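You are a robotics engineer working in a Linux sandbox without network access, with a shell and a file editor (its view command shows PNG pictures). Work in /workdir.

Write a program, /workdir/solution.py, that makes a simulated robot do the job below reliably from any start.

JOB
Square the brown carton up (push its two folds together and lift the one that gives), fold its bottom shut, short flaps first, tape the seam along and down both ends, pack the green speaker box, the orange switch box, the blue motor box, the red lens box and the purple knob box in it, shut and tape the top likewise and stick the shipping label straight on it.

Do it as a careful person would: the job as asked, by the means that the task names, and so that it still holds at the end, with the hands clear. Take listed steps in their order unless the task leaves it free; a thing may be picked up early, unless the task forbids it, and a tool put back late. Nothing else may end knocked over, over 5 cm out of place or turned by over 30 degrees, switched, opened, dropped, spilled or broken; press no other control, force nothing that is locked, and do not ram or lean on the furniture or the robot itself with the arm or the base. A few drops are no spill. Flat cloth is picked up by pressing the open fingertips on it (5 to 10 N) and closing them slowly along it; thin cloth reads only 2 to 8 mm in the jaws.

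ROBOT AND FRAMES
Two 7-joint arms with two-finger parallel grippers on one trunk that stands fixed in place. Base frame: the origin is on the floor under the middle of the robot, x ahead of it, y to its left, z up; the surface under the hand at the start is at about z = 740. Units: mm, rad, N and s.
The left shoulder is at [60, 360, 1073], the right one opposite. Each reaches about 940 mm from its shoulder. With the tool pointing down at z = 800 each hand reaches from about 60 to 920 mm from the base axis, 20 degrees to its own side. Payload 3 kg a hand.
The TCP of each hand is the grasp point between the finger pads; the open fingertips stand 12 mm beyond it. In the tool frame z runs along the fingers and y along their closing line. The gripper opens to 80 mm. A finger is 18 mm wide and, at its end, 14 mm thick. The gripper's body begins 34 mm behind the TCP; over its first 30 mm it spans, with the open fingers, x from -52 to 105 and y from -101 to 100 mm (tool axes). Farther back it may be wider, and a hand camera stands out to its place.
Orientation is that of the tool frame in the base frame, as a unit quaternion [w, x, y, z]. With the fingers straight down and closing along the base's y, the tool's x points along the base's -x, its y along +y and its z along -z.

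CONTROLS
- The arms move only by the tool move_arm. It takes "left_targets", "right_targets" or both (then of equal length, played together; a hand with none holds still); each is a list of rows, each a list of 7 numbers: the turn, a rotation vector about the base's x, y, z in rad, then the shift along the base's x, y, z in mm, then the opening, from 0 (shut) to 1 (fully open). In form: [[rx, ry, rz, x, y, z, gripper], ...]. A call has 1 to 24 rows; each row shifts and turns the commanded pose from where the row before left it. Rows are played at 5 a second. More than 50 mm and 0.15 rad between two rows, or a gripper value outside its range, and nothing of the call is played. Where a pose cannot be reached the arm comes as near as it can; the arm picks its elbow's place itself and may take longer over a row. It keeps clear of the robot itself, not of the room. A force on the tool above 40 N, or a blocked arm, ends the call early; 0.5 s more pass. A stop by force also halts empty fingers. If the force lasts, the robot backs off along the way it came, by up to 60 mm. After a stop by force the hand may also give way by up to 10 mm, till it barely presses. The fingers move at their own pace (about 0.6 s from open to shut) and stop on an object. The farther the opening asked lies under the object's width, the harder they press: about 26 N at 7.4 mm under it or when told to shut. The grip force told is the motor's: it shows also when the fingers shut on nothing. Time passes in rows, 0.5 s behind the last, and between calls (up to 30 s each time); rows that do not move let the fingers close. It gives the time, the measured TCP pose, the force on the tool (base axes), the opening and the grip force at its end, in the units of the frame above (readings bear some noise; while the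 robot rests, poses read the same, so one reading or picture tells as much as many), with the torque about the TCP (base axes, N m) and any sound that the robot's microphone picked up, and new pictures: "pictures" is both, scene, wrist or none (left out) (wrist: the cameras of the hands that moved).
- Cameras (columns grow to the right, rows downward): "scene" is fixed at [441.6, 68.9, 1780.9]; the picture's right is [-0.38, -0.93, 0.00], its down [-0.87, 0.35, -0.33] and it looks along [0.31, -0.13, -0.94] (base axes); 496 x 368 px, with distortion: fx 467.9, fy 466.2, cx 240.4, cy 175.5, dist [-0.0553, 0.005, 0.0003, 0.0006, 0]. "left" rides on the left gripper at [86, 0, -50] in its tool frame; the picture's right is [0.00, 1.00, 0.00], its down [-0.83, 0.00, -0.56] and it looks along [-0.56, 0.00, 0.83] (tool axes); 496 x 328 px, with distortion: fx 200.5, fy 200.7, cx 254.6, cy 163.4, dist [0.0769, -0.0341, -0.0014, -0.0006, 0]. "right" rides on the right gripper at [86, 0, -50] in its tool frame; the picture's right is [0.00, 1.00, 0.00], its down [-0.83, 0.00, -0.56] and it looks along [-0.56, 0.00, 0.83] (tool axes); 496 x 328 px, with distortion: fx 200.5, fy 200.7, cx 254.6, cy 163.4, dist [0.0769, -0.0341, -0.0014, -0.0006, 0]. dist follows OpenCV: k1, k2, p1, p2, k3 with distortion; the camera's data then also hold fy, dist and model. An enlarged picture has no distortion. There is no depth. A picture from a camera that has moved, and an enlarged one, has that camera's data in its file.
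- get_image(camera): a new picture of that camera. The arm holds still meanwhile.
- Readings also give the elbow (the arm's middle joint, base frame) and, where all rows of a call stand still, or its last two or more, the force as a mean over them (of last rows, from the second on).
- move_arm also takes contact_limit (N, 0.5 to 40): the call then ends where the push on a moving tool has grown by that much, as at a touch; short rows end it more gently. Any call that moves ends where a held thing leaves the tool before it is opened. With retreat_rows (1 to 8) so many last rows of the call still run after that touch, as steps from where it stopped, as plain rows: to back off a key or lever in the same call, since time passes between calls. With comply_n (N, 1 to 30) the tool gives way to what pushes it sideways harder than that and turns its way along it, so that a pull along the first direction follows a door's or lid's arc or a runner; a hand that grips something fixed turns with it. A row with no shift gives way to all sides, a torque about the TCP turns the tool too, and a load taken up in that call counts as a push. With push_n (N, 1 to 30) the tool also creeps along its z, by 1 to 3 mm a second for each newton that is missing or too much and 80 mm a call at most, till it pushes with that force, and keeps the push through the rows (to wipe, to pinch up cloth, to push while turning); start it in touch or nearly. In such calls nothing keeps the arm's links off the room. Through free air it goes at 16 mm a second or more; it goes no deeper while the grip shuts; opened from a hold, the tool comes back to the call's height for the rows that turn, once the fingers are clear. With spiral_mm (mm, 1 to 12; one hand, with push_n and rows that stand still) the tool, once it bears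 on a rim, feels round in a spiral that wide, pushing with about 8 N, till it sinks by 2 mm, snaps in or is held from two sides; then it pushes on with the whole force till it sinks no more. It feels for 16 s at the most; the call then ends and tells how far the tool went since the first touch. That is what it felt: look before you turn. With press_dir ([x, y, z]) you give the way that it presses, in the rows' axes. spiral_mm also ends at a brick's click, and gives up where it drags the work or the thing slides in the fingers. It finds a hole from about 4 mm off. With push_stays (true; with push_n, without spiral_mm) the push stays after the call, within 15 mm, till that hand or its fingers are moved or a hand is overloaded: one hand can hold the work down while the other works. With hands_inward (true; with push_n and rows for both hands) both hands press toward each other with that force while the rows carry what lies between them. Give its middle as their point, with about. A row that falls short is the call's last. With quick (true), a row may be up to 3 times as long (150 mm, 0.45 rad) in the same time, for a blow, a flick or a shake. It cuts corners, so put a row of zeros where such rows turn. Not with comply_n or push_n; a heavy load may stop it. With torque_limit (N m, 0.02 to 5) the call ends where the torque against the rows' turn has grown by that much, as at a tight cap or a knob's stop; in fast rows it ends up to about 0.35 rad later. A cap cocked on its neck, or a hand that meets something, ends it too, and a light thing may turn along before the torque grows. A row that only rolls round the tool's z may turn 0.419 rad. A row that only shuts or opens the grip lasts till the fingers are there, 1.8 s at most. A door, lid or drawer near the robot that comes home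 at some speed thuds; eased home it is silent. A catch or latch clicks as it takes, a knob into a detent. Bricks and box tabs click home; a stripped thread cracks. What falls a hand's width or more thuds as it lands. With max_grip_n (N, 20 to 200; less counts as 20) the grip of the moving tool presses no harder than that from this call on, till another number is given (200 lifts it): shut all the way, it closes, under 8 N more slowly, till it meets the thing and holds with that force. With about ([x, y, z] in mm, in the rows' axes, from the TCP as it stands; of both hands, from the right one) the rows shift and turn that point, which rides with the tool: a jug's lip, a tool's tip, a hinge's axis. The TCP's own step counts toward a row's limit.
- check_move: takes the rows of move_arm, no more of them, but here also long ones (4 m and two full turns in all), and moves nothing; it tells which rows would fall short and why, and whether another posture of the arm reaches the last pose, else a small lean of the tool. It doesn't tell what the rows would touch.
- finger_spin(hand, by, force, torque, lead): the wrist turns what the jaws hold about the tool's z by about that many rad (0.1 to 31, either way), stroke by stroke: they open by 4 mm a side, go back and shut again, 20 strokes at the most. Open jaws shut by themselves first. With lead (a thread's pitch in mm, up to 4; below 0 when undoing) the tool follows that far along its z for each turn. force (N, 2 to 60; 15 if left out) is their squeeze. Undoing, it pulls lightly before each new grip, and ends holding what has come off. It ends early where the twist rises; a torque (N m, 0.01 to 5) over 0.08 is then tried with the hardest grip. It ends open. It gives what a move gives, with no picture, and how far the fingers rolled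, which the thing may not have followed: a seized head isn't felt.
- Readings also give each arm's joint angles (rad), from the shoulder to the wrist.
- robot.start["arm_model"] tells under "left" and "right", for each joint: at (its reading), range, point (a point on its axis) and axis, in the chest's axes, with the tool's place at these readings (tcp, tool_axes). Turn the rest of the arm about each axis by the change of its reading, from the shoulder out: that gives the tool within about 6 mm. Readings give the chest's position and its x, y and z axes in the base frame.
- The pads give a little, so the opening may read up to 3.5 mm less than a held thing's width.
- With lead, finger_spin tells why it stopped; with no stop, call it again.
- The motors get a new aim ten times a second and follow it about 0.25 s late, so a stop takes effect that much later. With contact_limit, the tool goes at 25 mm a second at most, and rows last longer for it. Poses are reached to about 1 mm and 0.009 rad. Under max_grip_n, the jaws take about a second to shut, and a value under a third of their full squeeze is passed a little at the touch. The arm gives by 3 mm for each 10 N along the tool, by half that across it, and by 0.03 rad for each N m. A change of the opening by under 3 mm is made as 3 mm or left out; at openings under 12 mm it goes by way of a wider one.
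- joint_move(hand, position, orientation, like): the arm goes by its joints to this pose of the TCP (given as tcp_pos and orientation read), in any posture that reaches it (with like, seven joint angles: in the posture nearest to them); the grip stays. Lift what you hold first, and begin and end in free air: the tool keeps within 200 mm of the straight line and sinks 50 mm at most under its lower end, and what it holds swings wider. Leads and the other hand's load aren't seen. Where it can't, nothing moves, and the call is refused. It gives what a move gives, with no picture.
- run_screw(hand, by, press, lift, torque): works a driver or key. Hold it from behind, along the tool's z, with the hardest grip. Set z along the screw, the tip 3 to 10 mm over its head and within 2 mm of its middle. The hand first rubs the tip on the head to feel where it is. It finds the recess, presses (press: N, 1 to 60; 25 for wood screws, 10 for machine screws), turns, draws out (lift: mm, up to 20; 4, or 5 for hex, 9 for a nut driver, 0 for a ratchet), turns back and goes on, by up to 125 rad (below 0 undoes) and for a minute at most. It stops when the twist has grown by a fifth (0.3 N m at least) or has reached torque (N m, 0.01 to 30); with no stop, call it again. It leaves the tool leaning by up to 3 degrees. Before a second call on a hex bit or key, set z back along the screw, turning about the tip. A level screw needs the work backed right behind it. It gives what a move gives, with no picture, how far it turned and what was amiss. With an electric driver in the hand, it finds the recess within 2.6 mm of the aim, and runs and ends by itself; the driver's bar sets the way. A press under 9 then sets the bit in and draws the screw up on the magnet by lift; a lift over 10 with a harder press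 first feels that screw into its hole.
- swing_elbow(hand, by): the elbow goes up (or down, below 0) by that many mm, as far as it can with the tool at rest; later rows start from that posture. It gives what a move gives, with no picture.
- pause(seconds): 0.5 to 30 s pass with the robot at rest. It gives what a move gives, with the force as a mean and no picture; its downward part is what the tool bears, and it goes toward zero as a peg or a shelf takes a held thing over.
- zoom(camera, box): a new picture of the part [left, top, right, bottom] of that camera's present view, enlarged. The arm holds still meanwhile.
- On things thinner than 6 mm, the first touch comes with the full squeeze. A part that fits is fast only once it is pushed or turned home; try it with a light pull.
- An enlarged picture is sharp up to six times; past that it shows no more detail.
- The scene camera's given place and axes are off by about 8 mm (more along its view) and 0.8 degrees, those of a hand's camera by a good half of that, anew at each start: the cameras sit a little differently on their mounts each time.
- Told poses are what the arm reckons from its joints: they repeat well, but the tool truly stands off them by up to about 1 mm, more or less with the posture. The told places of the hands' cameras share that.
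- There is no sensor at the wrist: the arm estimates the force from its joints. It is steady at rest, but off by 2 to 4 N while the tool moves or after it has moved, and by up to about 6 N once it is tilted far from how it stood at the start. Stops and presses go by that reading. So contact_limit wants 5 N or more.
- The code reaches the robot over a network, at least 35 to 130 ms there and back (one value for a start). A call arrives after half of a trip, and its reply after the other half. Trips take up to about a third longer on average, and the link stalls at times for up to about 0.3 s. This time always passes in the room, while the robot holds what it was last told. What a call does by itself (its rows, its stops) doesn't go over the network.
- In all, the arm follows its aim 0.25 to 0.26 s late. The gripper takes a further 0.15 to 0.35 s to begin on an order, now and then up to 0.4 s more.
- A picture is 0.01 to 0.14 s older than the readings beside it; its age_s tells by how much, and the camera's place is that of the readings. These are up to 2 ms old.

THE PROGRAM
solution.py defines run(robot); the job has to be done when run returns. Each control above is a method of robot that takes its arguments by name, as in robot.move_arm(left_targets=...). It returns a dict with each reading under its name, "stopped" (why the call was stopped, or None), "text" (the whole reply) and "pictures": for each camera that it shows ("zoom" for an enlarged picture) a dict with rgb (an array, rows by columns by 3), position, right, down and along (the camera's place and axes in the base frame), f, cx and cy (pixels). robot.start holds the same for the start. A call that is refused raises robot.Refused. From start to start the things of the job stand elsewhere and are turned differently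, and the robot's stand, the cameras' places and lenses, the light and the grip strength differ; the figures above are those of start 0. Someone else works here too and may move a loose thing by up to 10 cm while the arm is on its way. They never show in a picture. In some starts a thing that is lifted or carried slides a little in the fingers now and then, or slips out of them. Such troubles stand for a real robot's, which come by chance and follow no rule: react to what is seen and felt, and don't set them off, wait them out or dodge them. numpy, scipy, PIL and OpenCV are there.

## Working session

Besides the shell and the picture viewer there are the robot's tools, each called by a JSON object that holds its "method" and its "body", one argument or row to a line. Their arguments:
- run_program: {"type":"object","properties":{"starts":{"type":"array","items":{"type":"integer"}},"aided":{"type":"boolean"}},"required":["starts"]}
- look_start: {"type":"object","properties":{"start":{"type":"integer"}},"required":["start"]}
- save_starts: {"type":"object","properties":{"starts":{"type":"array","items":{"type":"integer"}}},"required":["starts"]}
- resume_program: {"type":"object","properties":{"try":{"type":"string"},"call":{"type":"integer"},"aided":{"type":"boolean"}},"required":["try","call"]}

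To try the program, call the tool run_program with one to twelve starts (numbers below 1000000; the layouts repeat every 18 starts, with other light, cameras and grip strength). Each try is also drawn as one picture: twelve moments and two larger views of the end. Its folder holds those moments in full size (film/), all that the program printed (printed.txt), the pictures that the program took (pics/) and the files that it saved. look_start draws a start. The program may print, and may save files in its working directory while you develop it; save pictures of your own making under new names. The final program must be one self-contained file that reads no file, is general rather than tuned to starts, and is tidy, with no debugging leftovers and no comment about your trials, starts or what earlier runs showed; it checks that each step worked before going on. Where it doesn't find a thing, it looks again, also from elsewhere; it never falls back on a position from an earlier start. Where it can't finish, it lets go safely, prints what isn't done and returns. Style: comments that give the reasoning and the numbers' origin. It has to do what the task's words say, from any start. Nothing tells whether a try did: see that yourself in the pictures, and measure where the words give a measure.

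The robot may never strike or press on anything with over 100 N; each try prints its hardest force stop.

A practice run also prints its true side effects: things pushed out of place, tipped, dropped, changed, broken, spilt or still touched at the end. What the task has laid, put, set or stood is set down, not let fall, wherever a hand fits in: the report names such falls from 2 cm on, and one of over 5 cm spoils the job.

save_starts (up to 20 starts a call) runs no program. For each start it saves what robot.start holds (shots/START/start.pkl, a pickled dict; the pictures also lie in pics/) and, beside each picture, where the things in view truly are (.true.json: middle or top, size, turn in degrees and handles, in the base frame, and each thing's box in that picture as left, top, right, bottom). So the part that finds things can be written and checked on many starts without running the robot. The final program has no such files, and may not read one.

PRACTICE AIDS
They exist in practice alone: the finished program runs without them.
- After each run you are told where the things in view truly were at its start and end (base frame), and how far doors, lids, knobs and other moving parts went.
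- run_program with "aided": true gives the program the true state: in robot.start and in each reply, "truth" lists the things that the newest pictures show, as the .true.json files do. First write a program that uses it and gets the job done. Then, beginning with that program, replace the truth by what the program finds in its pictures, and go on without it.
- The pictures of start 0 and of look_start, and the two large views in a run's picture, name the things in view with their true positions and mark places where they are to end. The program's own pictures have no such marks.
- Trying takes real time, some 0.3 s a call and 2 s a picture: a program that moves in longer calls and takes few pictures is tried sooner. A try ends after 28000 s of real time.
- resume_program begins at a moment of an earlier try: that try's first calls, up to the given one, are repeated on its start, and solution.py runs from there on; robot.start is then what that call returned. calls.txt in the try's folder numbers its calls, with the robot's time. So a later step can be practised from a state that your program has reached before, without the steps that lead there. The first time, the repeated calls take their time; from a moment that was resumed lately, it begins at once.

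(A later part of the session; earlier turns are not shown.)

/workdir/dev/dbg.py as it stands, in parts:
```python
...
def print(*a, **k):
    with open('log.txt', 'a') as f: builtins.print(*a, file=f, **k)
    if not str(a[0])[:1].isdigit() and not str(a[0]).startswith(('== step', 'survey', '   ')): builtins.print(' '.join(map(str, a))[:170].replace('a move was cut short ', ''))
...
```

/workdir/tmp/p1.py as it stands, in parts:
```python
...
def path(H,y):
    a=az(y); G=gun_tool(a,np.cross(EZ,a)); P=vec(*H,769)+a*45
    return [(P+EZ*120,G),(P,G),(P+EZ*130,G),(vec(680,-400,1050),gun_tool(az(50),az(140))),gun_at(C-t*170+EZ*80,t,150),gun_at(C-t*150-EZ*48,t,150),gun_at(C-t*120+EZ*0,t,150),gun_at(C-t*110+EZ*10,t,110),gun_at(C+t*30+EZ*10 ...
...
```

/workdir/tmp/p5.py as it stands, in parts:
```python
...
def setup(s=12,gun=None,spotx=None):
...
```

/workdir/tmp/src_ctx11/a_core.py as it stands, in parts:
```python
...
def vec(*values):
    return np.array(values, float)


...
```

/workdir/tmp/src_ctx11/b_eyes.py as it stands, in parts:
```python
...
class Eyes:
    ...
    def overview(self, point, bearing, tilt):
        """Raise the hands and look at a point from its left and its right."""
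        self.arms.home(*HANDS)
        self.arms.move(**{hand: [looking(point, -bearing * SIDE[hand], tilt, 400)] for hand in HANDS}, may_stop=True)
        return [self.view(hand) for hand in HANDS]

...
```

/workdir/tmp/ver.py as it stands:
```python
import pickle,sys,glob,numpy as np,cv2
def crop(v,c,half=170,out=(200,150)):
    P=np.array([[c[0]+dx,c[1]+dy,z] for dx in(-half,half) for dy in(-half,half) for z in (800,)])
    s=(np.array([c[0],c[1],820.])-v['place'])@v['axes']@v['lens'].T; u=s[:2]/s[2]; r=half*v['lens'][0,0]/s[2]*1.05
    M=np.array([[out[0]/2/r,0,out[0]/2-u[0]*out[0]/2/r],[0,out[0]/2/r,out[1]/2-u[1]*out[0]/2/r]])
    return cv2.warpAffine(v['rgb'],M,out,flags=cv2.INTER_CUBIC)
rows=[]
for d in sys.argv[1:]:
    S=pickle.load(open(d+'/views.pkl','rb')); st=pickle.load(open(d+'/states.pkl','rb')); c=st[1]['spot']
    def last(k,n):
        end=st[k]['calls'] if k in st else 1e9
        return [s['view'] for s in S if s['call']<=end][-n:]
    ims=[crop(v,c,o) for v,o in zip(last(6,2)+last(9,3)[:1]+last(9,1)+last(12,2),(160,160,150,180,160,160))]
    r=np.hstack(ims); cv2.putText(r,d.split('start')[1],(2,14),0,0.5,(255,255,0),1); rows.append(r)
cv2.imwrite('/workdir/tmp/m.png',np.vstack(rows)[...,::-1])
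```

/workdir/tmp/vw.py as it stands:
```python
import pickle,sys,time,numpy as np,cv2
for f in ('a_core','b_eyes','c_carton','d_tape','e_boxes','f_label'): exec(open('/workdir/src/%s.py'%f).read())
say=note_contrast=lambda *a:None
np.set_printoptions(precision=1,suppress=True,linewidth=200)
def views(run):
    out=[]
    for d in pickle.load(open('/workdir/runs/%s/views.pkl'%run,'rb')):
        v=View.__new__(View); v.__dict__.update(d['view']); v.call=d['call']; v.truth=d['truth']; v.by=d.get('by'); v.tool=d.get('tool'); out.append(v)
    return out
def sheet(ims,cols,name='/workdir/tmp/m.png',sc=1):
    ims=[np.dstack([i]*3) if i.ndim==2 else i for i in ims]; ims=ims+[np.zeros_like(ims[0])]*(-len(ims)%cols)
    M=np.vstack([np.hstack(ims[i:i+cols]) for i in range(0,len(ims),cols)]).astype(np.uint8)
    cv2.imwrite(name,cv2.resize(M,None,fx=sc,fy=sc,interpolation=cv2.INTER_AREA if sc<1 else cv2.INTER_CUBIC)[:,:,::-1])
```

```bash
cd /workdir; python3 tmp/ver.py runs/076_start*; cp tmp/m.png tmp/m1.png; python3 tmp/q1.py runs/076_start* | cut -c1-120
```

```text
3006 B [0, 0, 0, 0, 0, 0, 0, 0, 0, 0] ['-16!', '-16!', '-16!']
3006 B [26, 26, 25, 24, 24, 25, 25, 25, 25, 24] ['-4', '-4', '-4', '-5.5']
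3006 B [25, 25, 25, 24, 25, 25, 25, 25, 25, 24] ['-5.5', '-5.5', '-5.5', '-5.5']
3006 T [26, 25, 23, 23, 23, 23, 22, 22, 23, 23] ['-7', '-7', '-7', '-5.5']
3006 T [24, 24, 24, 24, 23, 23, 22, 22, 22, 22] ['-5.5', '-5.5', '-2.5', '-5.5']
3007 B [25, 25, 24, 24, 24, 23, 23, 23, 21, 13] ['-4', '-5.5', '-5.5', '-1']
3007 B [24, 24, 24, 23, 23, 22, 22, 22, 22, 18] ['-4', '-5.5', '-5.5', '-2.5']
3007 T [20, 20, 20, 20, 19, 20, 21, 22, 23, 24] ['-4', '-5.5', '-5.5', '-4!']
3007 T [22, 22, 21, 21, 20, 19, 20, 20, 20, 20] ['-4', '-4', '-5.5', '-2.5']
3008 B [28, 27, 27, 27, 29, 26, 26, 26, 25, 19] ['-7', '-4', '-8.5', '-2.5']
3008 B [26, 26, 26, 26, 25, 26, 27, 27, 26, 21] ['-5.5', '-7', '-7', '-4']
3008 T [22, 21, 21, 22, 22, 21, 20, 22, 24, 26] ['-8.5', '-8.5', '-7', '-5.5']
3008 T [24, 25, 23, 23, 20, 21, 20, 20, 20, 22] ['-7', '-7', '-8.5', '-2.5']
3009 B [26, 25, 23, 24, 24, 23, 24, 24, 23, 19] ['-8.5', '-8.5', '-10', '-5.5']
3009 B [24, 23, 21, 21, 23, 23, 23, 23, 23, 21] ['-7', '-8.5', '-7', '-5.5']
3009 T [23, 22, 19, 19, 18, 18, 19, 20, 21, 22] ['-7', '-7', '-7', '-5.5']
3009 T [25, 24, 20, 19, 19, 19, 19, 18, 18, 18] ['-5.5', '-5.5', '-5.5', '-5.5']
3011 B [26, 26, 25, 25, 25, 24, 24, 24, 24, 21] ['-5.5', '-4', '-7', '-4']
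3011 B [25, 24, 23, 23, 24, 23, 22, 23, 23, 21] ['-7', '-7', '-7', '-4']
3011 T [22, 21, 21, 21, 20, 20, 21, 21, 22, 22] ['-2.5', '-5.5', '-5.5', '-4']
3011 T [25, 22, 22, 22, 20, 20, 20, 20, 20, 20] ['-7', '-5.5', '-5.5', '-4']
3012 B [26, 25, 24, 23, 25, 25, 24, 24, 24, 20] ['-8.5', '-7', '-8.5', '-2.5']
3012 B [24, 24, 24, 23, 24, 22, 22, 23, 23, 20] ['-7', '-7', '-7', '-4']
3012 T [24, 23, 21, 22, 22, 22, 23, 23, 23, 23] ['-7', '-7', '-7', '-4']
3012 T [23, 22, 21, 20, 19, 20, 20, 20, 19, 19] ['-5.5', '-5.5', '-5.5', '-5.5']
3014 B [25, 24, 24, 24, 24, 24, 23, 23, 23, 21] ['-5.5', '-5.5', '-5.5', '-4']
3014 B [26, 24, 23, 23, 24, 23, 23, 23, 23, 21] ['-5.5', '-5.5', '-5.5', '-1']
3014 T [23, 22, 21, 21, 19, 20, 21, 22, 22, 23] ['-7', '-7', '-7', '-4']
3014 T [25, 24, 21, 21, 20, 20, 20, 20, 20, 20] ['-4', '-4', '-4', '-5.5']
3015 B [29, 28, 27, 26, 27, 26, 25, 25, 25, 22] ['-7', '-5.5', '-7', '-2.5']
3015 B [27, 26, 25, 26, 26, 25, 25, 25, 24, 20] ['-7', '-7', '-7', '-4']
3015 T [24, 24, 21, 21, 20, 22, 22, 23, 23, 24] ['-7', '-5.5', '-5.5', '-4']
3015 T [26, 25, 23, 22, 23, 23, 23, 22, 21, 21] ['-4', '-4', '-5.5', '-5.5']
3017 B [27, 27, 25, 22, 25, 25, 26, 26, 25, 20] ['-7', '-7', '-8.5', '-2.5']
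3017 B [28, 28, 27, 25, 26, 26, 26, 26, 25, 21] ['-8.5', '-8.5', '-8.5', '-4']
3017 T [25, 23, 20, 21, 21, 20, 21, 22, 24, 26] ['-5.5', '-5.5', '-7', '-5.5']
3017 T [27, 25, 22, 22, 20, 20, 21, 21, 21, 21] ['-2.5', '-2.5', '-2.5', '-5.5']
3018 B [25, 24, 24, 24, 24, 23, 23, 23, 23, 18] ['-7', '-7', '-4', '-4']
3018 B [25, 24, 23, 23, 23, 23, 23, 23, 23, 19] ['-5.5', '-5.5', '-5.5', '-4']
3018 T [24, 23, 23, 22, 21, 23, 23, 23, 24, 24] ['-7', '-7', '-8.5', '-5.5']
3018 T [23, 23, 22, 22, 21, 21, 20, 20, 21, 21] ['-5.5', '-5.5', '-5.5', '-7']
3020 B [28, 27, 25, 26, 25, 26, 26, 27, 25, 17] ['-5.5', '-5.5', '-5.5', '-1']
3020 B [26, 25, 26, 25, 26, 22, 23, 23, 24, 19] ['-5.5', '-5.5', '-7', '-1']
3020 T [22, 23, 21, 22, 20, 22, 22, 25, 25, 24] ['-7', '-5.5', '-7', '-4']
3020 T [23, 24, 21, 21, 23, 21, 21, 21, 21, 21] ['-5.5', '-5.5', '-5.5', '-4']
3021 B [30, 31, 29, 28, 28, 28, 27, 27, 26, 27] ['-10', '-10', '-8.5', '-7']
3021 B [28, 27, 26, 25, 26, 27, 27, 26, 26, 25] ['-11.5', '-11.5', '-11.5', '-5.5']
3021 T [25, 26, 24, 24, 23, 22, 22, 22, 23, 24] ['-11.5', '-11.5', '-11.5', '-8.5']
3021 T [25, 28, 24, 22, 22, 21, 22, 22, 22, 21] ['-10', '-7', '-10', '-10']
```

View /workdir/tmp/m1.png

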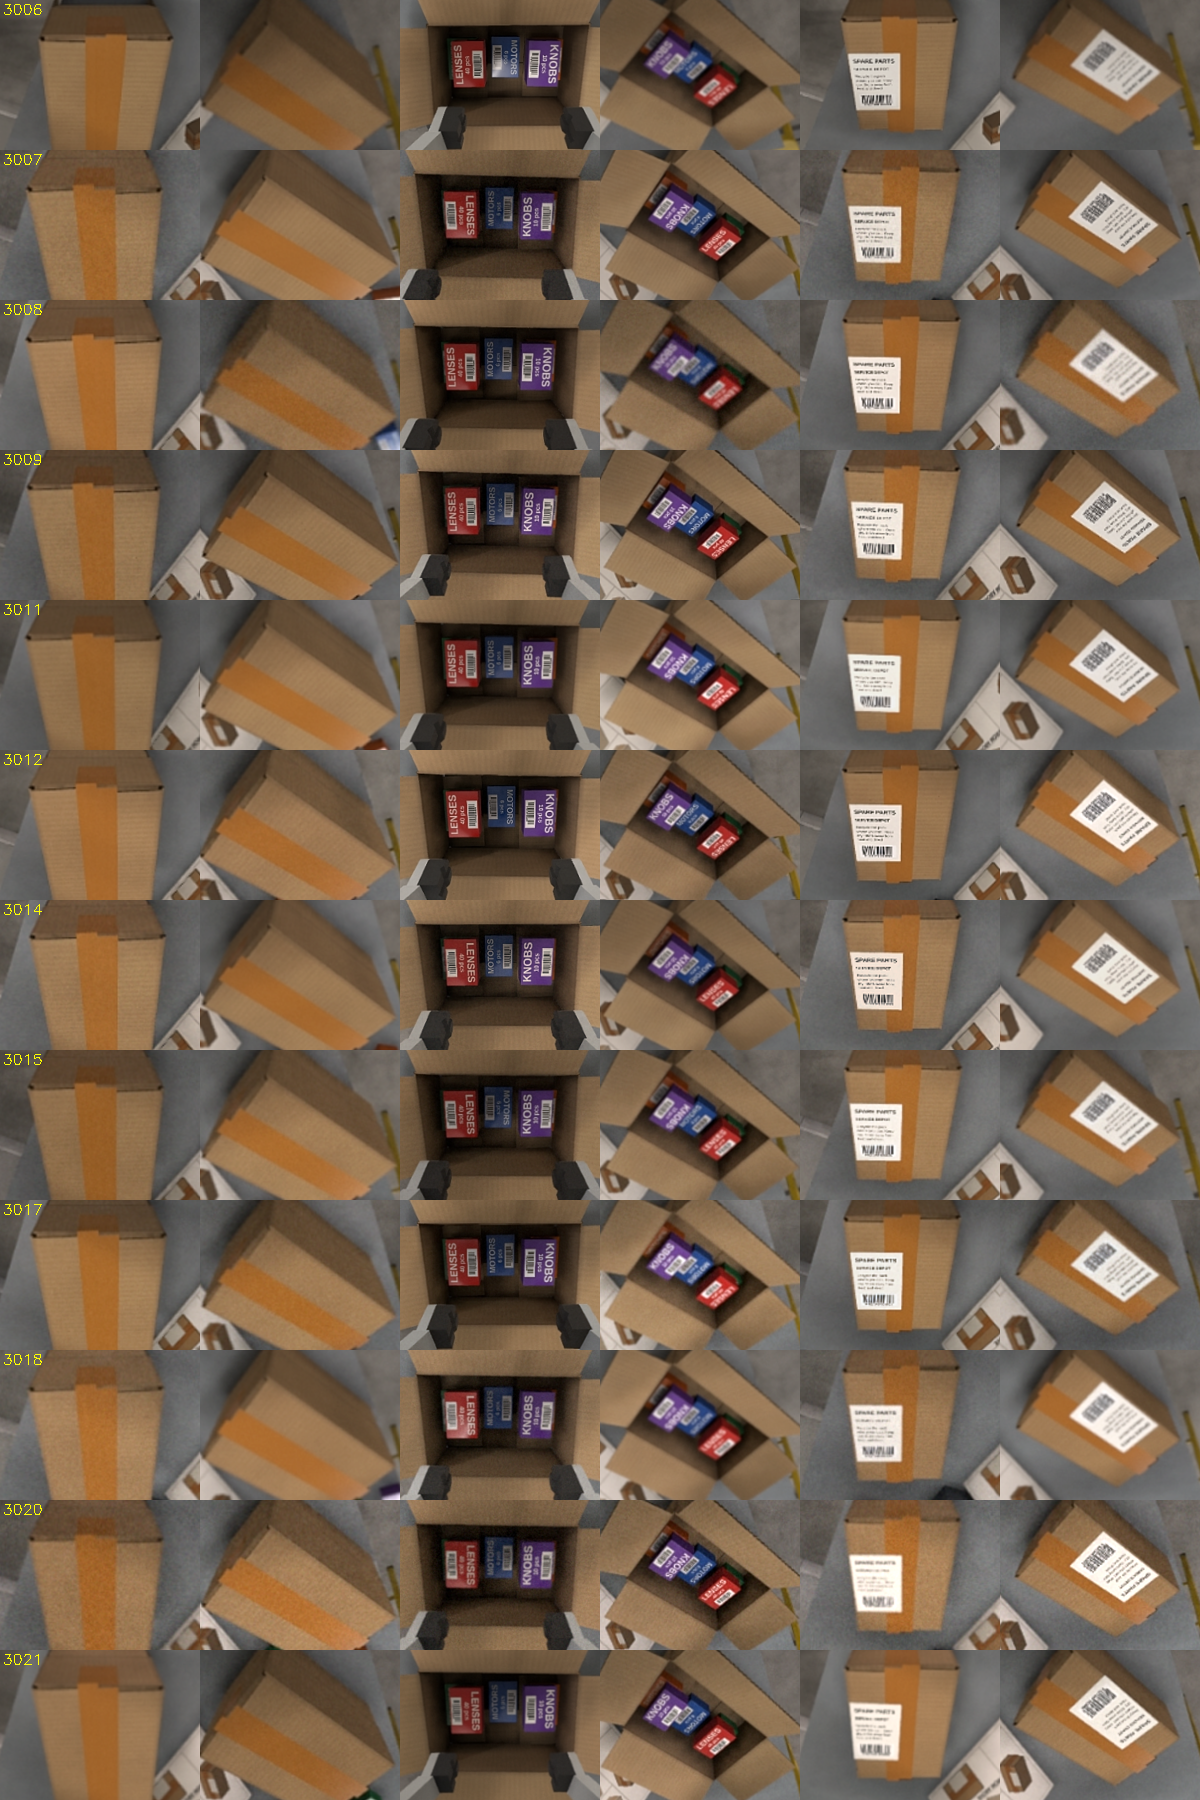

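```bash
cd /workdir && for s in 3006 3007 3009 3021 3011 3015; do echo "#### $s"; grep -n -B2 -A3 '^   !' runs/076_start$s/log.txt | grep -v "changed by as much" | grep -A3 -B2 "passed its\|left the tool\|out of reach\|row.*short" | cut -c1-210; done | head -150
```

```text
#### 3006
60-265 press 7 -16.0 L [-0.8 -3.5  9.6] R [-0.8  3.1  0.1]  -3.6669315452633846
61-267 in hand 0.34 L [-0.9 -3.6  9.7] R [-1.1  4.7 -0.5]  
62:   ! 269 stopped in row 7 (right hand): the force on the tool passed its limit at 42 N (the readings are from after the []
63-      left [629.8  79.2 937.4] F [ 1.3 -5.   7.5] T [ 0.8  0.6 -0.1] q 0.22 0.33 0.19 2.12 1.56 0.52 0.98
64-      right [ 703.1 -369.8  927.5] F [ 0.5  2.9 -0.5] T [-1.5 -0.1 -0.2] q 0.61 0.69 -0.91 2.15 2.21 1.5 -1.37
65-289 fallen L [0.5 0.5 1.9] R [1.7 0.2 0. ]  3 [ 743.2 -653.3  763.8   11.9   -1.3   -1.4] 0.86 None
--
117-== step 6 from call 538 t 932.2
118-552 see L [ 0.7 -0.1 -0.6] R [ 1.8  0.1 -0.6]  0 [661.5  -4.5  88.6  90.   78.5  85.1  86.1] 0.88 0.88 
119:   ! 556 stopped in row 17 (left hand): the force on the tool passed its limit at 40 N (the readings are from after the []
120-      left [694.  117.9 889.3] F [-0.5 -0.5  0.7] T [ 0.4  0.2 -0.1] q 0.0 0.62 0.39 1.74 -0.19 0.78 -1.14
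121-      right [ 687.1 -129.   887.5] F [ 1.8  1.1 -0.5] T [-0.1  0.1  0.2] q -0.09 0.61 0.48 1.79 -0.26 0.76 -1.06
122-Drawing back: a move was cut short (stopped in row 17 (left hand): the force on the tool passed its limit at 40 N (the readings are from after the stop); the commanded pose is now the measured one)
#### 3007
45-      right [ 670.  -300.2 1059.9] F [-0.1 -0.9 -1.2] T [ 0.  -0.  -0.2] q 0.02 0.21 0.09 1.83 -0.01 1.11 0.11
46-95 dragging L [-5.1  0.2 12.5] R [-0.2 -1.  -1.2] 
47:   ! 96 stopped in row 19 (left hand): the force on the tool passed its limit at 40 N (the readings are from after the []
48-      left [662.2 306.5 787.8] F [ 0.  -0.2  0.3] T [0.  0.1 0.1] q -0.33 0.64 0.37 2.07 -0.68 0.35 -2.52
49-      right [ 670.  -300.4 1059.8] F [ 0.8 -1.3 -2.6] T [-0.1  0.1 -0.2] q 0.02 0.21 0.09 1.83 -0.01 1.11 0.11
50-96 dragged L [ 0.  -0.2  0.3] R [ 0.8 -1.3 -2.6] 
--
58-      right [ 670.  -300.2 1059.9] F [ 1.6 -2.7 -1.1] T [ 0.3  0.2 -0.1] q 0.02 0.21 0.09 1.83 -0.01 1.11 0.11
59-107 dragging L [-5.2  1.3 13.5] R [ 1.5 -2.6 -1.1] 
60:   ! 108 stopped in row 8 (left hand): the force on the tool passed its limit at 40 N (the readings are from after the  []
61-      left [661.2 312.2 787.8] F [2.3 0.3 0.9] T [-0.1  0.  -0. ] q -0.46 0.68 0.49 2.07 -0.77 0.38 -2.65
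62-      right [ 669.8 -300.1 1060. ] F [-0.4 -1.5 -1.3] T [ 0.1 -0.1 -0. ] q 0.02 0.21 0.09 1.83 -0.01 1.11 0.11
63-108 dragged L [2.3 0.3 0.9] R [-0.4 -1.5 -1.3] 
--
74-      right [ 669.9 -300.2 1060.1] F [ 0.6 -2.5  0.3] T [ 0.2 -0.   0. ] q 0.02 0.21 0.09 1.83 -0.01 1.11 0.11
75-131 dragging L [-5.   1.3 12.4] R [ 0.6 -2.5  0.2] 
76:   ! 132 stopped in row 5 (left hand): the force on the tool passed its limit at 40 N (the readings are from after the  []
77-      left [665.1 317.2 787.8] F [-6.7  0.2  9.7] T [-0.3  0.1 -0.2] q -0.45 0.68 0.47 2.05 -0.75 0.38 -2.64
78-      right [ 669.9 -300.  1060.1] F [ 0.1 -2.3 -0.7] T [ 0.2 -0.1 -0. ] q 0.02 0.21 0.09 1.83 -0.01 1.11 0.11
79-132 dragged L [-6.7  0.2  9.7] R [ 0.1 -2.3 -0.7] 
--
84-      right [ 670.1 -300.  1060. ] F [ 0.8 -1.3 -1.7] T [0.  0.1 0. ] q 0.02 0.21 0.09 1.83 -0.01 1.11 0.11
85-141 dragging L [-4.7  1.3 11.8] R [ 0.8 -1.4 -1.7] 
86:   ! 142 stopped in row 7 (left hand): the force on the tool passed its limit at 40 N (the readings are from after the  []
87-      left [666.4 343.7 788. ] F [0.4 0.1 0.2] T [0.  0.1 0. ] q -0.5 0.68 0.47 2.06 -0.74 0.37 -2.68
88-      right [ 670.  -300.  1059.9] F [-0.8 -0.9 -0.7] T [ 0.  -0.1 -0.1] q 0.02 0.21 0.09 1.83 -0.01 1.11 0.11
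89-142 dragged L [0.4 0.1 0.2] R [-0.8 -0.9 -0.7] 
90-147 search L [-0.1  0.8 -0.5] R [ 1.  -1.3 -1.8]  blue box (array([659.6, 356. , -54.2,  75. ,  50. ,  34. ]), 1.0)
91-147 blue L [-0.1  0.8 -0.5] R [ 1.  -1.3 -1.8]  [659.6 356.  -54.2] None [0. 0. 0.]
92:   ! 155 stopped in row 14 (left hand): the held thing left the tool; the commanded pose is now the measured one []
93-      left [805.2 378.7 814.7] F [-1.   0.   0.1] T [ 0.2 -0.1 -0.1] q -0.37 0.88 0.4 1.58 -0.97 0.49 -2.05
94-      right [ 669.9 -300.5 1060.1] F [ 0.6 -1.2 -1.5] T [ 0.1  0.1 -0. ] q 0.02 0.2 0.09 1.83 -0.01 1.11 0.11
95-Drawing back: a move was cut short (stopped in row 14 (left hand): the held thing left the tool; the commanded pose is now the measured one)
97-      left [805.5 378.6 789.3] F [-0.3 -0.6  0.2] T [ 0.2 -0.1 -0. ] q -0.35 0.94 0.36 1.55 -1.0 0.47 -2.03
98-      right [ 669.9 -300.3 1060.3] F [ 1.6 -3.  -1.2] T [ 0.2  0.1 -0. ] q 0.02 0.2 0.09 1.83 -0.01 1.11 0.11
99-165 search L [-0.2  0.8 -0.2] R [ 0.1 -2.2 -1.1]  blue box (array([803.9, 377.2,  27.1,  75. ,  50. ,  34. ]), 1.0)
#### 3009
8-      right [ 669.9 -300.1 1060.1] F [-0.3 -0.5  2.1] T [ 0.2 -0.2 -0. ] q 0.01 0.21 0.09 1.83 -0.02 1.11 0.11
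9-27 dragging L [-6.  -0.3  9.9] R [-0.3 -0.5  2.1] 
10:   ! 28 stopped in row 24 (left hand): the force on the tool passed its limit at 40 N (the readings are from after the []
11-      left [743.1  92.8 789.2] F [-0.5  1.4  0.6] T [-0.1 -0.2  0. ] q -0.02 0.92 0.39 1.64 -1.08 0.31 -2.24
12-      right [ 669.8 -300.3 1060.1] F [ 1.2 -0.1  1. ] T [ 0.1  0.  -0.1] q 0.01 0.21 0.09 1.83 -0.02 1.11 0.11
13-28 dragged L [-0.5  1.4  0.6] R [ 1.2 -0.1  1. ] 
--
65-245 16 L [-0.3 -3.4  4.9] R [ 0.8 -4.5  5.4] heard: rip
66-246 lifted L [-0.3 -3.5  4.7] R [ 1.  -2.9 -2.6] heard: snap 
67:   ! 249 stopped in row 5 (right hand): the held thing left the tool; the commanded pose is now the measured one []
68-      left [616.6  77.9 933.6] F [-0.5 -3.4  0. ] T [ 0.2 -0.   0.1] q 0.22 0.31 0.21 2.15 1.59 0.49 0.97
69-      right [ 663.1 -382.2  849. ] F [0.3 0.8 2.1] T [ 0.1  0.1 -0.1] q 0.82 0.77 -1.01 2.16 1.91 1.09 -0.43
70-265 fallen L [-1.9 -0.4  1.5] R [-0.9 -1.7  1.1]  3 [ 750.1 -418.6  764.9  113.5   -1.     0.5] 0.89 None
#### 3021
12-== step 2 from call 79 t 117.9
13-87 see L [-0.2 -0.9  3. ] R [-2.   1.5 -0.7]  0 [709.7 -37.6 -87.3] 0.66 
14:   ! 92 stopped in row 8 (left hand): the force on the tool passed its limit at 40 N (the readings are from after the  []
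15-      left [ 623.9  -13.8 1038.1] F [-0.5  0.4  1.7] T [-0. -0. -0.] q -0.07 0.65 0.88 1.46 -0.5 1.35 0.2
16-      right [ 622.6 -194.3 1037.3] F [-1.7 -3.8 -1.4] T [ 0.2 -0.1  0. ] q 0.09 0.18 0.21 1.92 -0.07 1.11 -0.32
17-94 see L [-0.5  0.4  1.7] R [-1.7 -3.8 -1.4]  0 [708.  -37.5 -87.3] 0.72 
#### 3011
111-504 search L [ 0.4 -0.1  0.4] R [-1.6  0.6  0.1]  blue box (array([696.5, 377.4,  24.3,  75. ,  50. ,  34. ]), 1.0)
112-504 blue L [ 0.4 -0.1  0.4] R [-1.6  0.6  0.1]  [696.5 377.4  24.3] None [0. 0. 0.]
113:   ! 511 stopped in row 4 (left hand): the held thing left the tool; the commanded pose is now the measured one []
114-      left [696.3 378.  909.3] F [1.  0.2 0. ] T [-0.  -0.1 -0.1] q -0.44 0.41 0.4 2.1 -0.83 0.39 -2.09
115-      right [ 636.7 -297.6 1081.3] F [-0.2  0.4 -1.4] T [ 0.1 -0.   0. ] q -0.02 0.08 0.04 1.97 0.35 1.09 -1.62
116-Drawing back: a move was cut short (stopped in row 4 (left hand): the held thing left the tool; the commanded pose is now the measured one)
--
119-535 search L [ 1.1 -1.2 -0.2] R [-0.7  2.  -1.1]  blue box (array([697.3, 376.3,  22.5,  75. ,  50. ,  34. ]), 1.0)
120-535 blue L [ 1.1 -1.2 -0.2] R [-0.7  2.  -1.1]  [697.3 376.3  22.5] None [0. 0. 0.]
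121:   ! 542 stopped in row 3 (left hand): the held thing left the tool; the commanded pose is now the measured one []
122-      left [697.1 376.7 898.1] F [0.  0.5 1.4] T [-0.2 -0.2 -0.1] q -0.44 0.44 0.39 2.09 -0.84 0.36 -2.1
123-      right [ 637.2 -297.6 1081.1] F [-0.4  0.8 -0.8] T [ 0.1 -0.  -0.2] q -0.02 0.08 0.04 1.97 0.34 1.09 -1.62
124-Drawing back: a move was cut short (stopped in row 3 (left hand): the held thing left the tool; the commanded pose is now the measured one)
--
177-787 gun L [-0.5  0.2 14.2] R [-0.5  1.1  1.1]  [ 652.7 -559.5   -0.6] 1.0 None [ 0.79  0.9  -1.38  1.92  1.44  1.06  1.82]
178-790 gun gripped L [-0.1 -0.2 14. ] R [-0.8 -2.2  1.9]  21.9 [ 0.62  1.19 -1.01  1.84  1.84  0.79  1.78]
179:   ! 791 stopped in row 4 (right hand): the held thing left the tool; the commanded pose is now the measured one []
180-      left [626.   74.8 859.9] F [ 0.5 -0.1  3. ] T [ 0.  -0.1 -0.3] q 0.19 0.5 0.24 2.06 1.75 0.47 0.75
181-      right [ 698.3 -559.8  804.7] F [-1.5 -0.1 -0.1] T [-0.1 -0.1 -0.1] q 0.66 1.14 -1.07 1.88 1.78 0.81 1.81
182-808 fallen L [-0.1 -1.   0.6] R [-0.8  1.3  2.8]  3 [ 647.8 -563.1  767.6    0.7   -1.1    3.6] 0.88 None
#### 3015
72-338 gun L [-2.3 -0.9 11.2] R [ 0.2 -0.9  1.3]  [ 633.8 -536.6   11.2] 1.0 None [ 0.87  0.84 -1.41  2.    1.41  1.11  1.62]
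73-341 gun gripped L [-1.9 -1.8 10.8] R [ 0.4 -0.7  0.5]  21.8 [ 0.67  1.13 -1.01  1.93  1.86  0.84  1.55]
74:   ! 344 stopped in row 20 (right hand): the held thing left the tool; the commanded pose is now the measured one []
75-      left [619.1  69.7 933.8] F [-1.  -0.9  1.3] T [ 0.1 -0.1  0.2] q 0.17 0.33 0.3 2.13 1.67 0.4 0.95
76-      right [ 691.2 -383.9  816. ] F [1.1 0.3 0.3] T [ 0.  -0.   0.2] q 0.72 1.01 -1.03 1.81 1.45 1.28 0.35
77-360 fallen L [-0.6 -1.9  0.5] R [ 1.  -1.6 -1.1]  3 [ 714.9 -433.1  767.3  101.2   -1.5    1.4] 0.89 None
--
177-812 gun L [-2.7 -0.4 11.7] R [ 0.  -1.5  0.1]  [ 630.6 -536.6   11.3] 1.0 None [ 0.87  0.83 -1.4   1.99  1.41  1.11  1.62]
178-815 gun gripped L [-2.  -0.7 11.2] R [-0.5 -0.5  0.4]  21.8 [ 0.68  1.13 -1.02  1.94  1.87  0.86  1.54]
179:   ! 818 stopped in row 12 (right hand): the held thing left the tool; the commanded pose is now the measured one []
180-      left [626.4  76.2 860.4] F [-1.9 -1.7  1.8] T [-0.  -0.2  0.4] q 0.18 0.5 0.25 2.06 1.75 0.47 0.75
181-      right [ 682.9 -423.3  804.8] F [-0.9  0.2  2. ] T [-0.2 -0.1  0.2] q 0.73 1.03 -1.05 1.89 1.57 1.2 0.94
182-834 fallen L [-1.6  1.3  0.3] R [0.5 0.6 0.2]  3 [ 641.5 -485.7  766.3   51.5   -1.1   -3.7] 0.90 None
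```

```bash
cd /workdir && sed -n 1,100p runs/076_start3007/log.txt | grep -v "right \[\|search" | sed 's/L \[[^]]*\] R \[[^]]*\]//' | cut -c1-190; sed -n 112,132p runs/076_start3006/log.txt | cut -c1-200; sed -n 1,14p runs/076_start3009/log.txt | grep -v "right \[\|search" | cut -c1-200
```

```text
== step 0 from call 0 t 0.0
survey label [ 874.9 -298.8    0.4] None gun [ 586.9 -492.6   10.8] None flat [699.5  12.9 -89.8] {'green': array([620.6, 199.8,  93.3]), 'orange': array([566.1, 313.9,  -6.8]), 'blue': arra
== step 1 from call 17 t 11.4
23 purple   [797.8 163.5  -7. ] None [0. 0. 0.]
38 blue   [829.1 323.4 -62. ] None [-82.3 -47.5   0. ]
   ! 41 stopped in row 6 (left hand): the force on the tool changed by as much as was asked; the commanded pose now li []
      left [842.8 330.3 789.5] F [-0.2  0.7 -0.4] T [ 0.1 -0.1 -0.2] q -0.34 1.05 0.4 1.44 -0.97 0.26 -2.5
42 dragging  
43 dragged  
48 moved   red [703.  320.  -55.9] None
48 moved   purple [759.4 212.2  40.2] None
48 blue   [797.9 304.2 -60. ] None [-121.2   70.     0. ]
   ! 51 stopped in row 6 (left hand): the force on the tool changed by as much as was asked; the commanded pose now li []
      left [812.9 296.7 789.3] F [-0.8 -0.1 -0.2] T [ 0.1 -0.1  0. ] q -0.4 1.02 0.53 1.54 -1.07 0.36 -2.47
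52 dragging  
54 dragged  
59 moved   red [673.9 312.9 -55.7] None
59 blue   [706.1 362.  133.4] None [-48.3  12.9   0. ]
   ! 62 stopped in row 6 (left hand): the force on the tool changed by as much as was asked; the commanded pose now li []
      left [726.4 359.3 788.2] F [-1.  -0.3 -0.1] T [ 0.1 -0.  -0.1] q -0.48 0.8 0.48 1.84 -0.73 0.47 -2.66
63 dragging  
64 dragged  
69 moved   red [648.5 304.4 -49.2] None
69 blue   [663.3 371.  -52.9] None [-19.3   5.2   0. ]
Drawing back: the blue box has moved
81 blue   [662.7 371.2 -52. ] None [-19.3   5.2   0. ]
   ! 84 stopped in row 5 (left hand): the force on the tool changed by as much as was asked; the commanded pose now li []
      left [682.3 367.2 787.9] F [-0.3  0.3 -0.4] T [-0.1  0.  -0.1] q -0.47 0.69 0.42 2.0 -0.68 0.39 -2.67
85 dragging  
86 dragged  
91 blue   [653.8 372.7 127.7] None [  -0. -230.    0.]
   ! 94 stopped in row 6 (left hand): the force on the tool changed by as much as was asked; the commanded pose now li []
      left [660.7 387.1 787.7] F [-0.4 -0.1 -0.4] T [ 0.1 -0.1  0.1] q -0.48 0.64 0.39 2.09 -0.65 0.34 -2.68
95 dragging  
   ! 96 stopped in row 19 (left hand): the force on the tool passed its limit at 40 N (the readings are from after the []
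      left [662.2 306.5 787.8] F [ 0.  -0.2  0.3] T [0.  0.1 0.1] q -0.33 0.64 0.37 2.07 -0.68 0.35 -2.52
96 dragged  
103 moved   green [610.6 173.9  87.6] None
103 moved   red [623.6 256.7 -52.4] None
103 blue   [653.3 303.4 -52.7] None [ 0. 65.  0.]
   ! 106 stopped in row 5 (left hand): the force on the tool changed by as much as was asked; the commanded pose now li []
      left [659.5 289.  787.8] F [-0.7  0.   0.4] T [ 0.1 -0.1 -0. ] q -0.42 0.68 0.48 2.06 -0.77 0.38 -2.61
107 dragging  
   ! 108 stopped in row 8 (left hand): the force on the tool passed its limit at 40 N (the readings are from after the  []
      left [661.2 312.2 787.8] F [2.3 0.3 0.9] T [-0.1  0.  -0. ] q -0.46 0.68 0.49 2.07 -0.77 0.38 -2.65
108 dragged  
113 blue   [656.7 318.4 -53.3] None [ 0. 50.  0.]
   ! 118 stopped in row 2 (left hand): the force on the tool changed by as much as was asked; the commanded pose now li []
      left [657.1 318.5 788.8] F [-1.  -0.5  1.8] T [ 0.  -0.1 -0. ] q -0.08 0.74 0.24 1.74 -0.52 1.04 -0.45
Drawing back: a move was cut short (stopped in row 2 (left hand): the force on the tool changed by as much as was asked; the commanded pose now lies on the row's line, as far along as the to
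127 blue   [657.  319.2 -53.3] None [ 0. 50.  0.]
   ! 130 stopped in row 5 (left hand): the force on the tool changed by as much as was asked; the commanded pose now li []
      left [663.9 304.7 788. ] F [-1.   0.5  0. ] T [-0.1 -0.2 -0.3] q -0.43 0.68 0.47 2.05 -0.75 0.39 -2.62
131 dragging  
   ! 132 stopped in row 5 (left hand): the force on the tool passed its limit at 40 N (the readings are from after the  []
      left [665.1 317.2 787.8] F [-6.7  0.2  9.7] T [-0.3  0.1 -0.2] q -0.45 0.68 0.47 2.05 -0.75 0.38 -2.64
132 dragged  
137 blue   [658.8 328.2 -54.3] None [ 0. 35.  0.]
   ! 140 stopped in row 6 (left hand): the force on the tool changed by as much as was asked; the commanded pose now li []
      left [665.4 314.3 787.8] F [ 0.2  0.  -1. ] T [ 0.1 -0.   0.1] q -0.44 0.68 0.46 2.05 -0.74 0.38 -2.63
141 dragging  
   ! 142 stopped in row 7 (left hand): the force on the tool passed its limit at 40 N (the readings are from after the  []
      left [666.4 343.7 788. ] F [0.4 0.1 0.2] T [0.  0.1 0. ] q -0.5 0.68 0.47 2.06 -0.74 0.37 -2.68
142 dragged  
147 blue   [659.6 356.  -54.2] None [0. 0. 0.]
   ! 155 stopped in row 14 (left hand): the held thing left the tool; the commanded pose is now the measured one []
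      left [805.2 378.7 814.7] F [-1.   0.   0.1] T [ 0.2 -0.1 -0.1] q -0.37 0.88 0.4 1.58 -0.97 0.49 -2.05
Drawing back: a move was cut short (stopped in row 14 (left hand): the held thing left the tool; the commanded pose is now the measured one)
   ! 156 stopped in row 5 (left hand): the force on the tool changed by as much as was asked; the commanded pose now li []
      left [805.5 378.6 789.3] F [-0.3 -0.6  0.2] T [ 0.2 -0.1 -0. ] q -0.35 0.94 0.36 1.55 -1.0 0.47 -2.03
165 blue   [803.9 377.2  27.1] None [0. 0. 0.]
514 -4 L [ 0.3 -4.8 12. ] R [0.3 2.3 8.7] heard: rip
515 16 L [ 0.4 -4.6 12.3] R [-0.2  2.2  9.4] heard: rip
516 lifted L [ 0.2 -4.8 12.4] R [ 0.3  3.3 -0.6] heard: snap 
538 see L [ 0.1 -0.3 -0.4] R [1.4 0.1 0. ]  1 [662.8  -4.7 113.9  61.4  81.5  87.   87. ] 0.83 0.86 
538 tape [30 24 25 26 26 27 26 26 27 27 27 27 25 24 25]
== step 6 from call 538 t 932.2
552 see L [ 0.7 -0.1 -0.6] R [ 1.8  0.1 -0.6]  0 [661.5  -4.5  88.6  90.   78.5  85.1  86.1] 0.88 0.88 
   ! 556 stopped in row 17 (left hand): the force on the tool passed its limit at 40 N (the readings are from after the []
      left [694.  117.9 889.3] F [-0.5 -0.5  0.7] T [ 0.4  0.2 -0.1] q 0.0 0.62 0.39 1.74 -0.19 0.78 -1.14
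      right [ 687.1 -129.   887.5] F [ 1.8  1.1 -0.5] T [-0.1  0.1  0.2] q -0.09 0.61 0.48 1.79 -0.26 0.76 -1.06
Drawing back: a move was cut short (stopped in row 17 (left hand): the force on the tool passed its limit at 40 N (the readings are from after the stop); the commanded pose is now the measured one)
571 see L [0.5 0.4 0.2] R [ 1.7  1.4 -2.5]  0 [682.8  -2.9  -1.   -0.4] 0.88 0.68 
575 pinched L [ 2.1 -9.7  4.7] R [ 1.9  1.1 -1.1]  3.3
577 stood L [0.  1.4 6.5] R [2.4 1.3 0. ]  3.3
587 see L [-0.2  0.4 -0.5] R [ 1.9 -1.1 -0.4]  0 [660.4  -7.2 114.9  17.7   4.5   1.1   1.7] 0.89 0.64 
== step 7 from call 587 t 1019.8
603 see L [ 0.1 -1.4 -0.1] R [0.9 1.1 0.5]  0 [664.8 -12.  114.3 -63.7 -67.9 -52.9 -53.1] 0.93 0.67 
== step 8 from call 603 t 1062.2
608 search L [-0.5  0.4 -0.2] R [0.9 1.2 0.7]  green box (array([814.9, 379.5,  24.8,  75. ,  50. ,  34. ]), 1.0)
608 green L [-0.5  0.4 -0.2] R [0.9 1.2 0.7]  [814.9 379.5  24.8] None [0. 0. 0.]
616 glance L [ 1.3  1.2 -0.2] R [1.3 1.8 0.8]  [666.2 -13.6 114.5 -59.3 -65.6 -53.8 -52.8] 0.91 
== step 0 from call 0 t 0.0
survey label [ 885.5 -341.9    2.3] None gun [ 619.9 -503.    -1.8] None flat [660.2 -34.6 -91.7] {'green': array([652. , 144.9, -73.5]), 'orange': array([776.4, 282.5,   8.1]), 'blue': array([631. , 
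== step 1 from call 17 t 12.1
23 purple L [ 0.1  0.4 -0.6] R [-1.2 -1.6  2.4]  [784.2 171.  -59.2] None [ -92.5 -160.2    0. ]
   ! 26 stopped in row 5 (left hand): the force on the tool changed by as much as was asked; the commanded pose now li []
      left [794.3 182.7 789.1] F [-2.5 -1.5  0.3] T [ 0.1 -0.4 -0. ] q -0.21 1.0 0.47 1.55 -0.99 0.34 -2.51
27 dragging L [-6.  -0.3  9.9] R [-0.3 -0.5  2.1] 
   ! 28 stopped in row 24 (left hand): the force on the tool passed its limit at 40 N (the readings are from after the []
      left [743.1  92.8 789.2] F [-0.5  1.4  0.6] T [-0.1 -0.2  0. ] q -0.02 0.92 0.39 1.64 -1.08 0.31 -2.24
28 dragged L [-0.5  1.4  0.6] R [ 1.2 -0.1  1. ] 
```

```bash
cd /workdir && cat dev/mock.py; grep -h "passed its" runs/07[1-6]*/log.txt | grep -c '^   !'; for f in runs/07[146]*/log.txt; do grep -B1 -A1 '^   !.*passed its' $f | grep -v '^--' | sed 's/L \[[^]]*\] R \[[^]]*\]//' | cut -c1-60 | paste - - - | sed "s#^#${f:5:14} #" | awk '{$1=$1};1' | cut -c1-170; done
```

```text
"""Kinematic stand-in for the robot: follows rows by min-norm IK, logs margins and clearances."""
import sys; sys.path.insert(0,'/workdir/dev')
import numpy as np, traceback
from scipy.spatial.transform import Rotation as Rot
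from kin import ARM, rodr
from plan import jac, logm
def seg(a,b,n): return a+(b-a)*np.linspace(0,1,n)[:,None]
HANDPTS=np.array([(0,y,z,20) for y in np.linspace(-81,81,7) for z in (-56,-90)]+[(-35,0,-62,18),(93,0,-67,19),(55,0,-85,10),(0,0,-15,14)])
def spheres(h,q):
    p,R,P,A=ARM[h].fk(q,True)
    S=[np.c_[seg(P[1],P[3],6),np.full(6,62)],np.c_[seg(P[3],P[5],10),np.linspace(62,52,10)],np.c_[seg(P[5],p-R[:,2]*207,3),np.full(3,52)],
       np.c_[seg(p-R[:,2]*240,p-R[:,2]*140,4),np.full(4,45)],np.c_[p+HANDPTS[:,:3]@R.T,HANDPTS[:,3]]]
    return np.vstack(S),P
def clear(qL,qR):
    a,_=spheres('left',qL); b,_=spheres('right',qR)
    d=np.linalg.norm(a[:,None,:3]-b[None,:,:3],axis=2)-a[:,None,3]-b[None,:,3]
    i,j=np.unravel_index(d.argmin(),d.shape); return d.min(),i,j
class Refused(Exception): pass
class Mock:
    Refused=Refused
    def __init__(s,qL=(0.134,-0.072,0.127,2.152,0.01,1.061,0.255),qR=(0.141,0.201,0.082,1.953,-0.019,0.988,0.232)):
        s.q={'left':np.array(qL,float),'right':np.array(qR,float)}; s.g={'left':1,'right':1}; s.log=[]; s.t=0
        s.cmd={h:ARM[h].fk(s.q[h]) for h in s.q}; s.start=s.reply()
    def reply(s):
        r={'text':'','stopped':None,'pictures':{},'t':s.t}
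        for h in s.q:
            p,R=s.cmd[h]; x,y,z,w=Rot.from_matrix(R).as_quat()
            r.update({h+'_tcp_pos':list(p),h+'_orientation':[w,x,y,z],h+'_contact_force':[0,0,0],h+'_grip_width':80*s.g[h],h+'_finger_force':0,h+'_joint angles':list(s.q[h]),h+'_torque':[0,0,0]})
        return r
    def where(s):
        return '/'.join('%s:%d'%(f.name,f.lineno) for f in traceback.extract_stack() if f.filename.endswith(('solution.py','prog')) and f.name not in ('<lambda>','move','one','shift','set_grip','posture','call','rise','run','<module>'))
    def measure(s,st,hands):
        for h in hands:
            A=ARM[h]; q=s.q[h]; a,B,J,P=jac(A,q); m=A.margin(q); S,_=spheres(h,q)
            v=dict(mar=m.min(),sig=np.linalg.svd(J,compute_uv=False)[-1],err=-np.linalg.norm(a-s.cmd[h][0]),ey=-abs(P[3][1]),low=(S[:23,2]-S[:23,3]).min())
            for k,x in v.items():
                if x<st[h].get(k,1e9):
                    st[h][k]=x
                    if k=='mar': st[h]['j']=m.argmin()+1
        c=clear(s.q['left'],s.q['right'])
        if c[0]<st['clear'][0]: st['clear']=c
    def move_arm(s,left_targets=None,right_targets=None,**k):
        T={h:t for h,t in (('left',left_targets),('right',right_targets)) if t}; st={'clear':(1e9,),**{h:{} for h in T}}
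        for i in range(len(next(iter(T.values())))):
            for h,t in T.items():
                r=np.array(t[i]); p,R=s.cmd[h]; s.g[h]=r[6]; q=s.q[h]
                for f in (.5,1):
                    p1=p+r[3:6]*f; R1=Rot.from_rotvec(r[:3]*f).as_matrix()@R
                    for it in range(12):
                        a,B,J,P=jac(ARM[h],q); e=np.r_[(p1-a)/1000,logm(R1@B.T)]
                        if np.abs(e).max()<3e-4: break
                        q=np.clip(q+J.T@np.linalg.solve(J@J.T+1e-4*np.eye(6),e),*ARM[h].rng.T)
                s.q[h]=q; s.cmd[h]=(p1,R1)
            s.measure(st,T); s.t+=.2
        s.t+=.5; s.log.append((s.where(),st,{h:s.q[h].copy() for h in T})); return s.reply()
    def joint_move(s,hand,position,orientation,like):
        w,x,y,z=orientation; R=Rot.from_quat([x,y,z,w]).as_matrix(); p=np.array(position)
        q,e,r=ARM[hand].ik(p,R,np.array(like,float),null=0); q0=s.q[hand]; p0=s.cmd[hand][0]; st={'clear':(1e9,),hand:{}}; dev=0; sink=0
        for f in np.linspace(0,1,12):
            s.q[hand]=q0+(q-q0)*f; s.cmd[hand]=ARM[hand].fk(s.q[hand]); s.measure(st,[hand])
            dev=max(dev,np.linalg.norm(s.cmd[hand][0]-(p0+(p-p0)*f))); sink=max(sink,min(p0[2],p[2])-s.cmd[hand][0][2])
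        s.cmd[hand]=(p,R); s.measure(st,[hand]); s.t+=3
        s.log.append((s.where()+' JOINT dev %d sink %d'%(dev,sink),st,{hand:q.copy()})); return s.reply()
    def pause(s,seconds): s.t+=seconds; return s.reply()
    def get_image(s,camera): r=s.reply(); r['pictures']={camera:None}; return r
    def report(s,all=False,mar=.15,sig=.06,cl=25):
        for w,st,q in s.log:
            bad=st['clear'][0]<cl or any(v['mar']<mar or v['sig']<sig or v['err']<-3 or v['ey']<-550 or v['low']<810 for h,v in st.items() if h!='clear')
            if all or bad: print(w.split('/')[-1],'clear %d (%d,%d)'%st['clear'],*['| %s mar %.2f(q%d) sig %.3f err %d ey %d low %d %s'%(h[0],v['mar'],v['j'],v['sig'],-v['err'],-v['ey'],v['low'],np.round(q[h],2)) for h,v in st.items() if h!='clear'])
def load(*files):
    g={'say':lambda *a:0,'peek':lambda *a:0,'angles':lambda:'','J':lambda *a:'','zoom':lambda *a:0,'print':lambda *a,**k:0}
    for f in files: exec(compile(open('/workdir/'+f).read(),f+'.prog','exec'),g)
    return g
19
071_start1022/ 27 dragging ! 28 stopped in row 2 (left hand): the force on the tool left [714.6 307.4 788.2] F [ 3.2 -0.4 3.7] T [-0.1 0
071_start1022/ 37 dragging ! 38 stopped in row 4 (left hand): the force on the tool left [729.4 310.8 787.8] F [-0.5 -0.3 5.2] T [-0.1 0
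074_start2017/ 53 dragging ! 54 stopped in row 11 (left hand): the force on the tool left [688.6 339.3 787.8] F [1. 0. 1.4] T [-0.1 0.1
074_start2017/ 90 dragging ! 91 stopped in row 10 (left hand): the force on the tool left [649.9 317.8 787.6] F [ 1.1 -0.6 1.2] T [0.1 0.
074_start2017/ 100 dragging ! 101 stopped in row 8 (left hand): the force on the tool left [650.1 338.5 787.7] F [-1.3 0.3 -0.1] T [ 0. -0
074_start2017/ 110 dragging ! 111 stopped in row 6 (left hand): the force on the tool left [651. 346.9 787.7] F [-1.1 0.6 2.7] T [-0.2 0
074_start2017/ 144 dragging ! 145 stopped in row 13 (left hand): the force on the too left [664. 330.3 787.8] F [-3.6 1.6 3.3] T [-0.4 -0
074_start2017/ 1292 lifted ! 1296 stopped in row 4 (right hand): the force on the to left [599.8 75.2 860.1] F [ 1.3 -0.3 1. ] T [-0.3 0
074_start2030/ 27 dragging ! 28 stopped in row 3 (left hand): the force on the tool left [727.5 321.8 787.8] F [-2.3 -2.8 2.3] T [ 0.4 -0
076_start3006/ 267 in hand 0.34 ! 269 stopped in row 7 (right hand): the force on the too left [629.8 79.2 937.4] F [ 1.3 -5. 7.5] T [ 0.8 0
076_start3006/ 552 see 0 [661.5 -4.5 88.6 90. 78.5 85.1 86.1] 0.88 ! 556 stopped in row 17 (left hand): the force on the too left [694. 117.9 889.3] F [-0.5 -0.5 0.7] T [
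076_start3007/ 95 dragging ! 96 stopped in row 19 (left hand): the force on the tool left [662.2 306.5 787.8] F [ 0. -0.2 0.3] T [0. 0.1
076_start3007/ 107 dragging ! 108 stopped in row 8 (left hand): the force on the tool left [661.2 312.2 787.8] F [2.3 0.3 0.9] T [-0.1 0.
076_start3007/ 131 dragging ! 132 stopped in row 5 (left hand): the force on the tool left [665.1 317.2 787.8] F [-6.7 0.2 9.7] T [-0.3 0
076_start3007/ 141 dragging ! 142 stopped in row 7 (left hand): the force on the tool left [666.4 343.7 788. ] F [0.4 0.1 0.2] T [0. 0.1 0.
076_start3009/ 27 dragging ! 28 stopped in row 24 (left hand): the force on the tool left [743.1 92.8 789.2] F [-0.5 1.4 0.6] T [-0.1 -0
076_start3021/ 87 see 0 [709.7 -37.6 -87.3] 0.66 ! 92 stopped in row 8 (left hand): the force on the tool left [ 623.9 -13.8 1038.1] F [-0.5 0.4 1.7] T [-0.
```

```bash
cd /workdir && cat > tmp/q2.py <<'EOF'
import sys; sys.path.insert(0,'/workdir/tmp')
from p5 import *
g,m,job=setup(12); vec=g['vec']
for b,t in ((65,38),(40,30),(80,45),(50,42),(48,45),(55,40),(45,48),(85,30),(90,32)):
    out=[]
    for P in ((665,-20,746),(700,-120,746),(680,-240,746),(740,-140,746),(660,-5,830),(630,-5,900),(665,-88,820),(620,80,800),(750,60,800)):
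        m.log=[]; job.eyes.overview(vec(*P),b,t); st=m.log[-1][1]
        out.append('%d/%.2f/%d'%(st['clear'][0],min(st[h]['mar'] for h in ('left','right')),-min(st[h]['err'] for h in ('left','right'))))
    print(b,t,*out)
EOF
python3 tmp/q2.py; grep -h " see L" runs/07[46]*/log.txt | awk '{c=$0; n=split(c,a,"]"); split(a[4],b," "); m=0; for(i in b) if(b[i]+0>m && b[i]+0<=1) m=b[i]+0; print int(m*20)/20}' | sort | uniq -c
```

```text
65 38 183/0.95/0 183/0.99/0 183/0.90/0 183/1.13/0 183/1.07/0 183/1.11/0 183/0.99/0 183/0.81/0 183/1.21/0
40 30 -20/1.09/0 -20/1.08/0 -20/0.88/0 -21/1.04/0 -21/1.17/0 -21/1.18/0 -20/1.11/0 -20/0.94/0 -20/1.18/0
80 45 291/0.97/0 291/1.07/0 291/1.03/0 291/1.17/0 291/1.07/0 291/1.09/0 291/1.03/0 291/0.85/0 291/1.21/0
50 42 136/0.73/0 136/0.76/0 136/0.68/0 136/0.89/0 136/0.85/0 137/0.90/0 136/0.76/0 136/0.60/0 136/1.05/0
48 45 148/0.64/0 148/0.67/0 148/0.60/0 148/0.80/0 148/0.75/0 148/0.79/0 148/0.67/0 148/0.51/0 148/0.94/0
55 40 149/0.82/0 149/0.85/0 149/0.76/0 149/0.99/0 149/0.94/0 149/0.99/0 149/0.86/0 149/0.69/0 149/1.15/0
45 48 149/0.54/0 149/0.58/0 149/0.51/0 149/0.70/0 149/0.64/0 149/0.68/0 149/0.57/0 150/0.41/0 149/0.83/0
85 30 100/1.21/0 100/1.06/0 102/0.40/2 100/0.62/0 100/1.22/0 100/1.22/0 100/1.22/0 100/1.12/0 100/0.81/0
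90 32 136/1.21/0 136/1.06/0 136/0.56/0 136/0.67/0 136/1.22/0 136/1.22/0 135/1.21/0 136/1.13/0 136/0.82/0
      4 0.65
      5 0.7
     19 0.75
     40 0.8
    156 0.85
    273 0.9
    112 0.95
```

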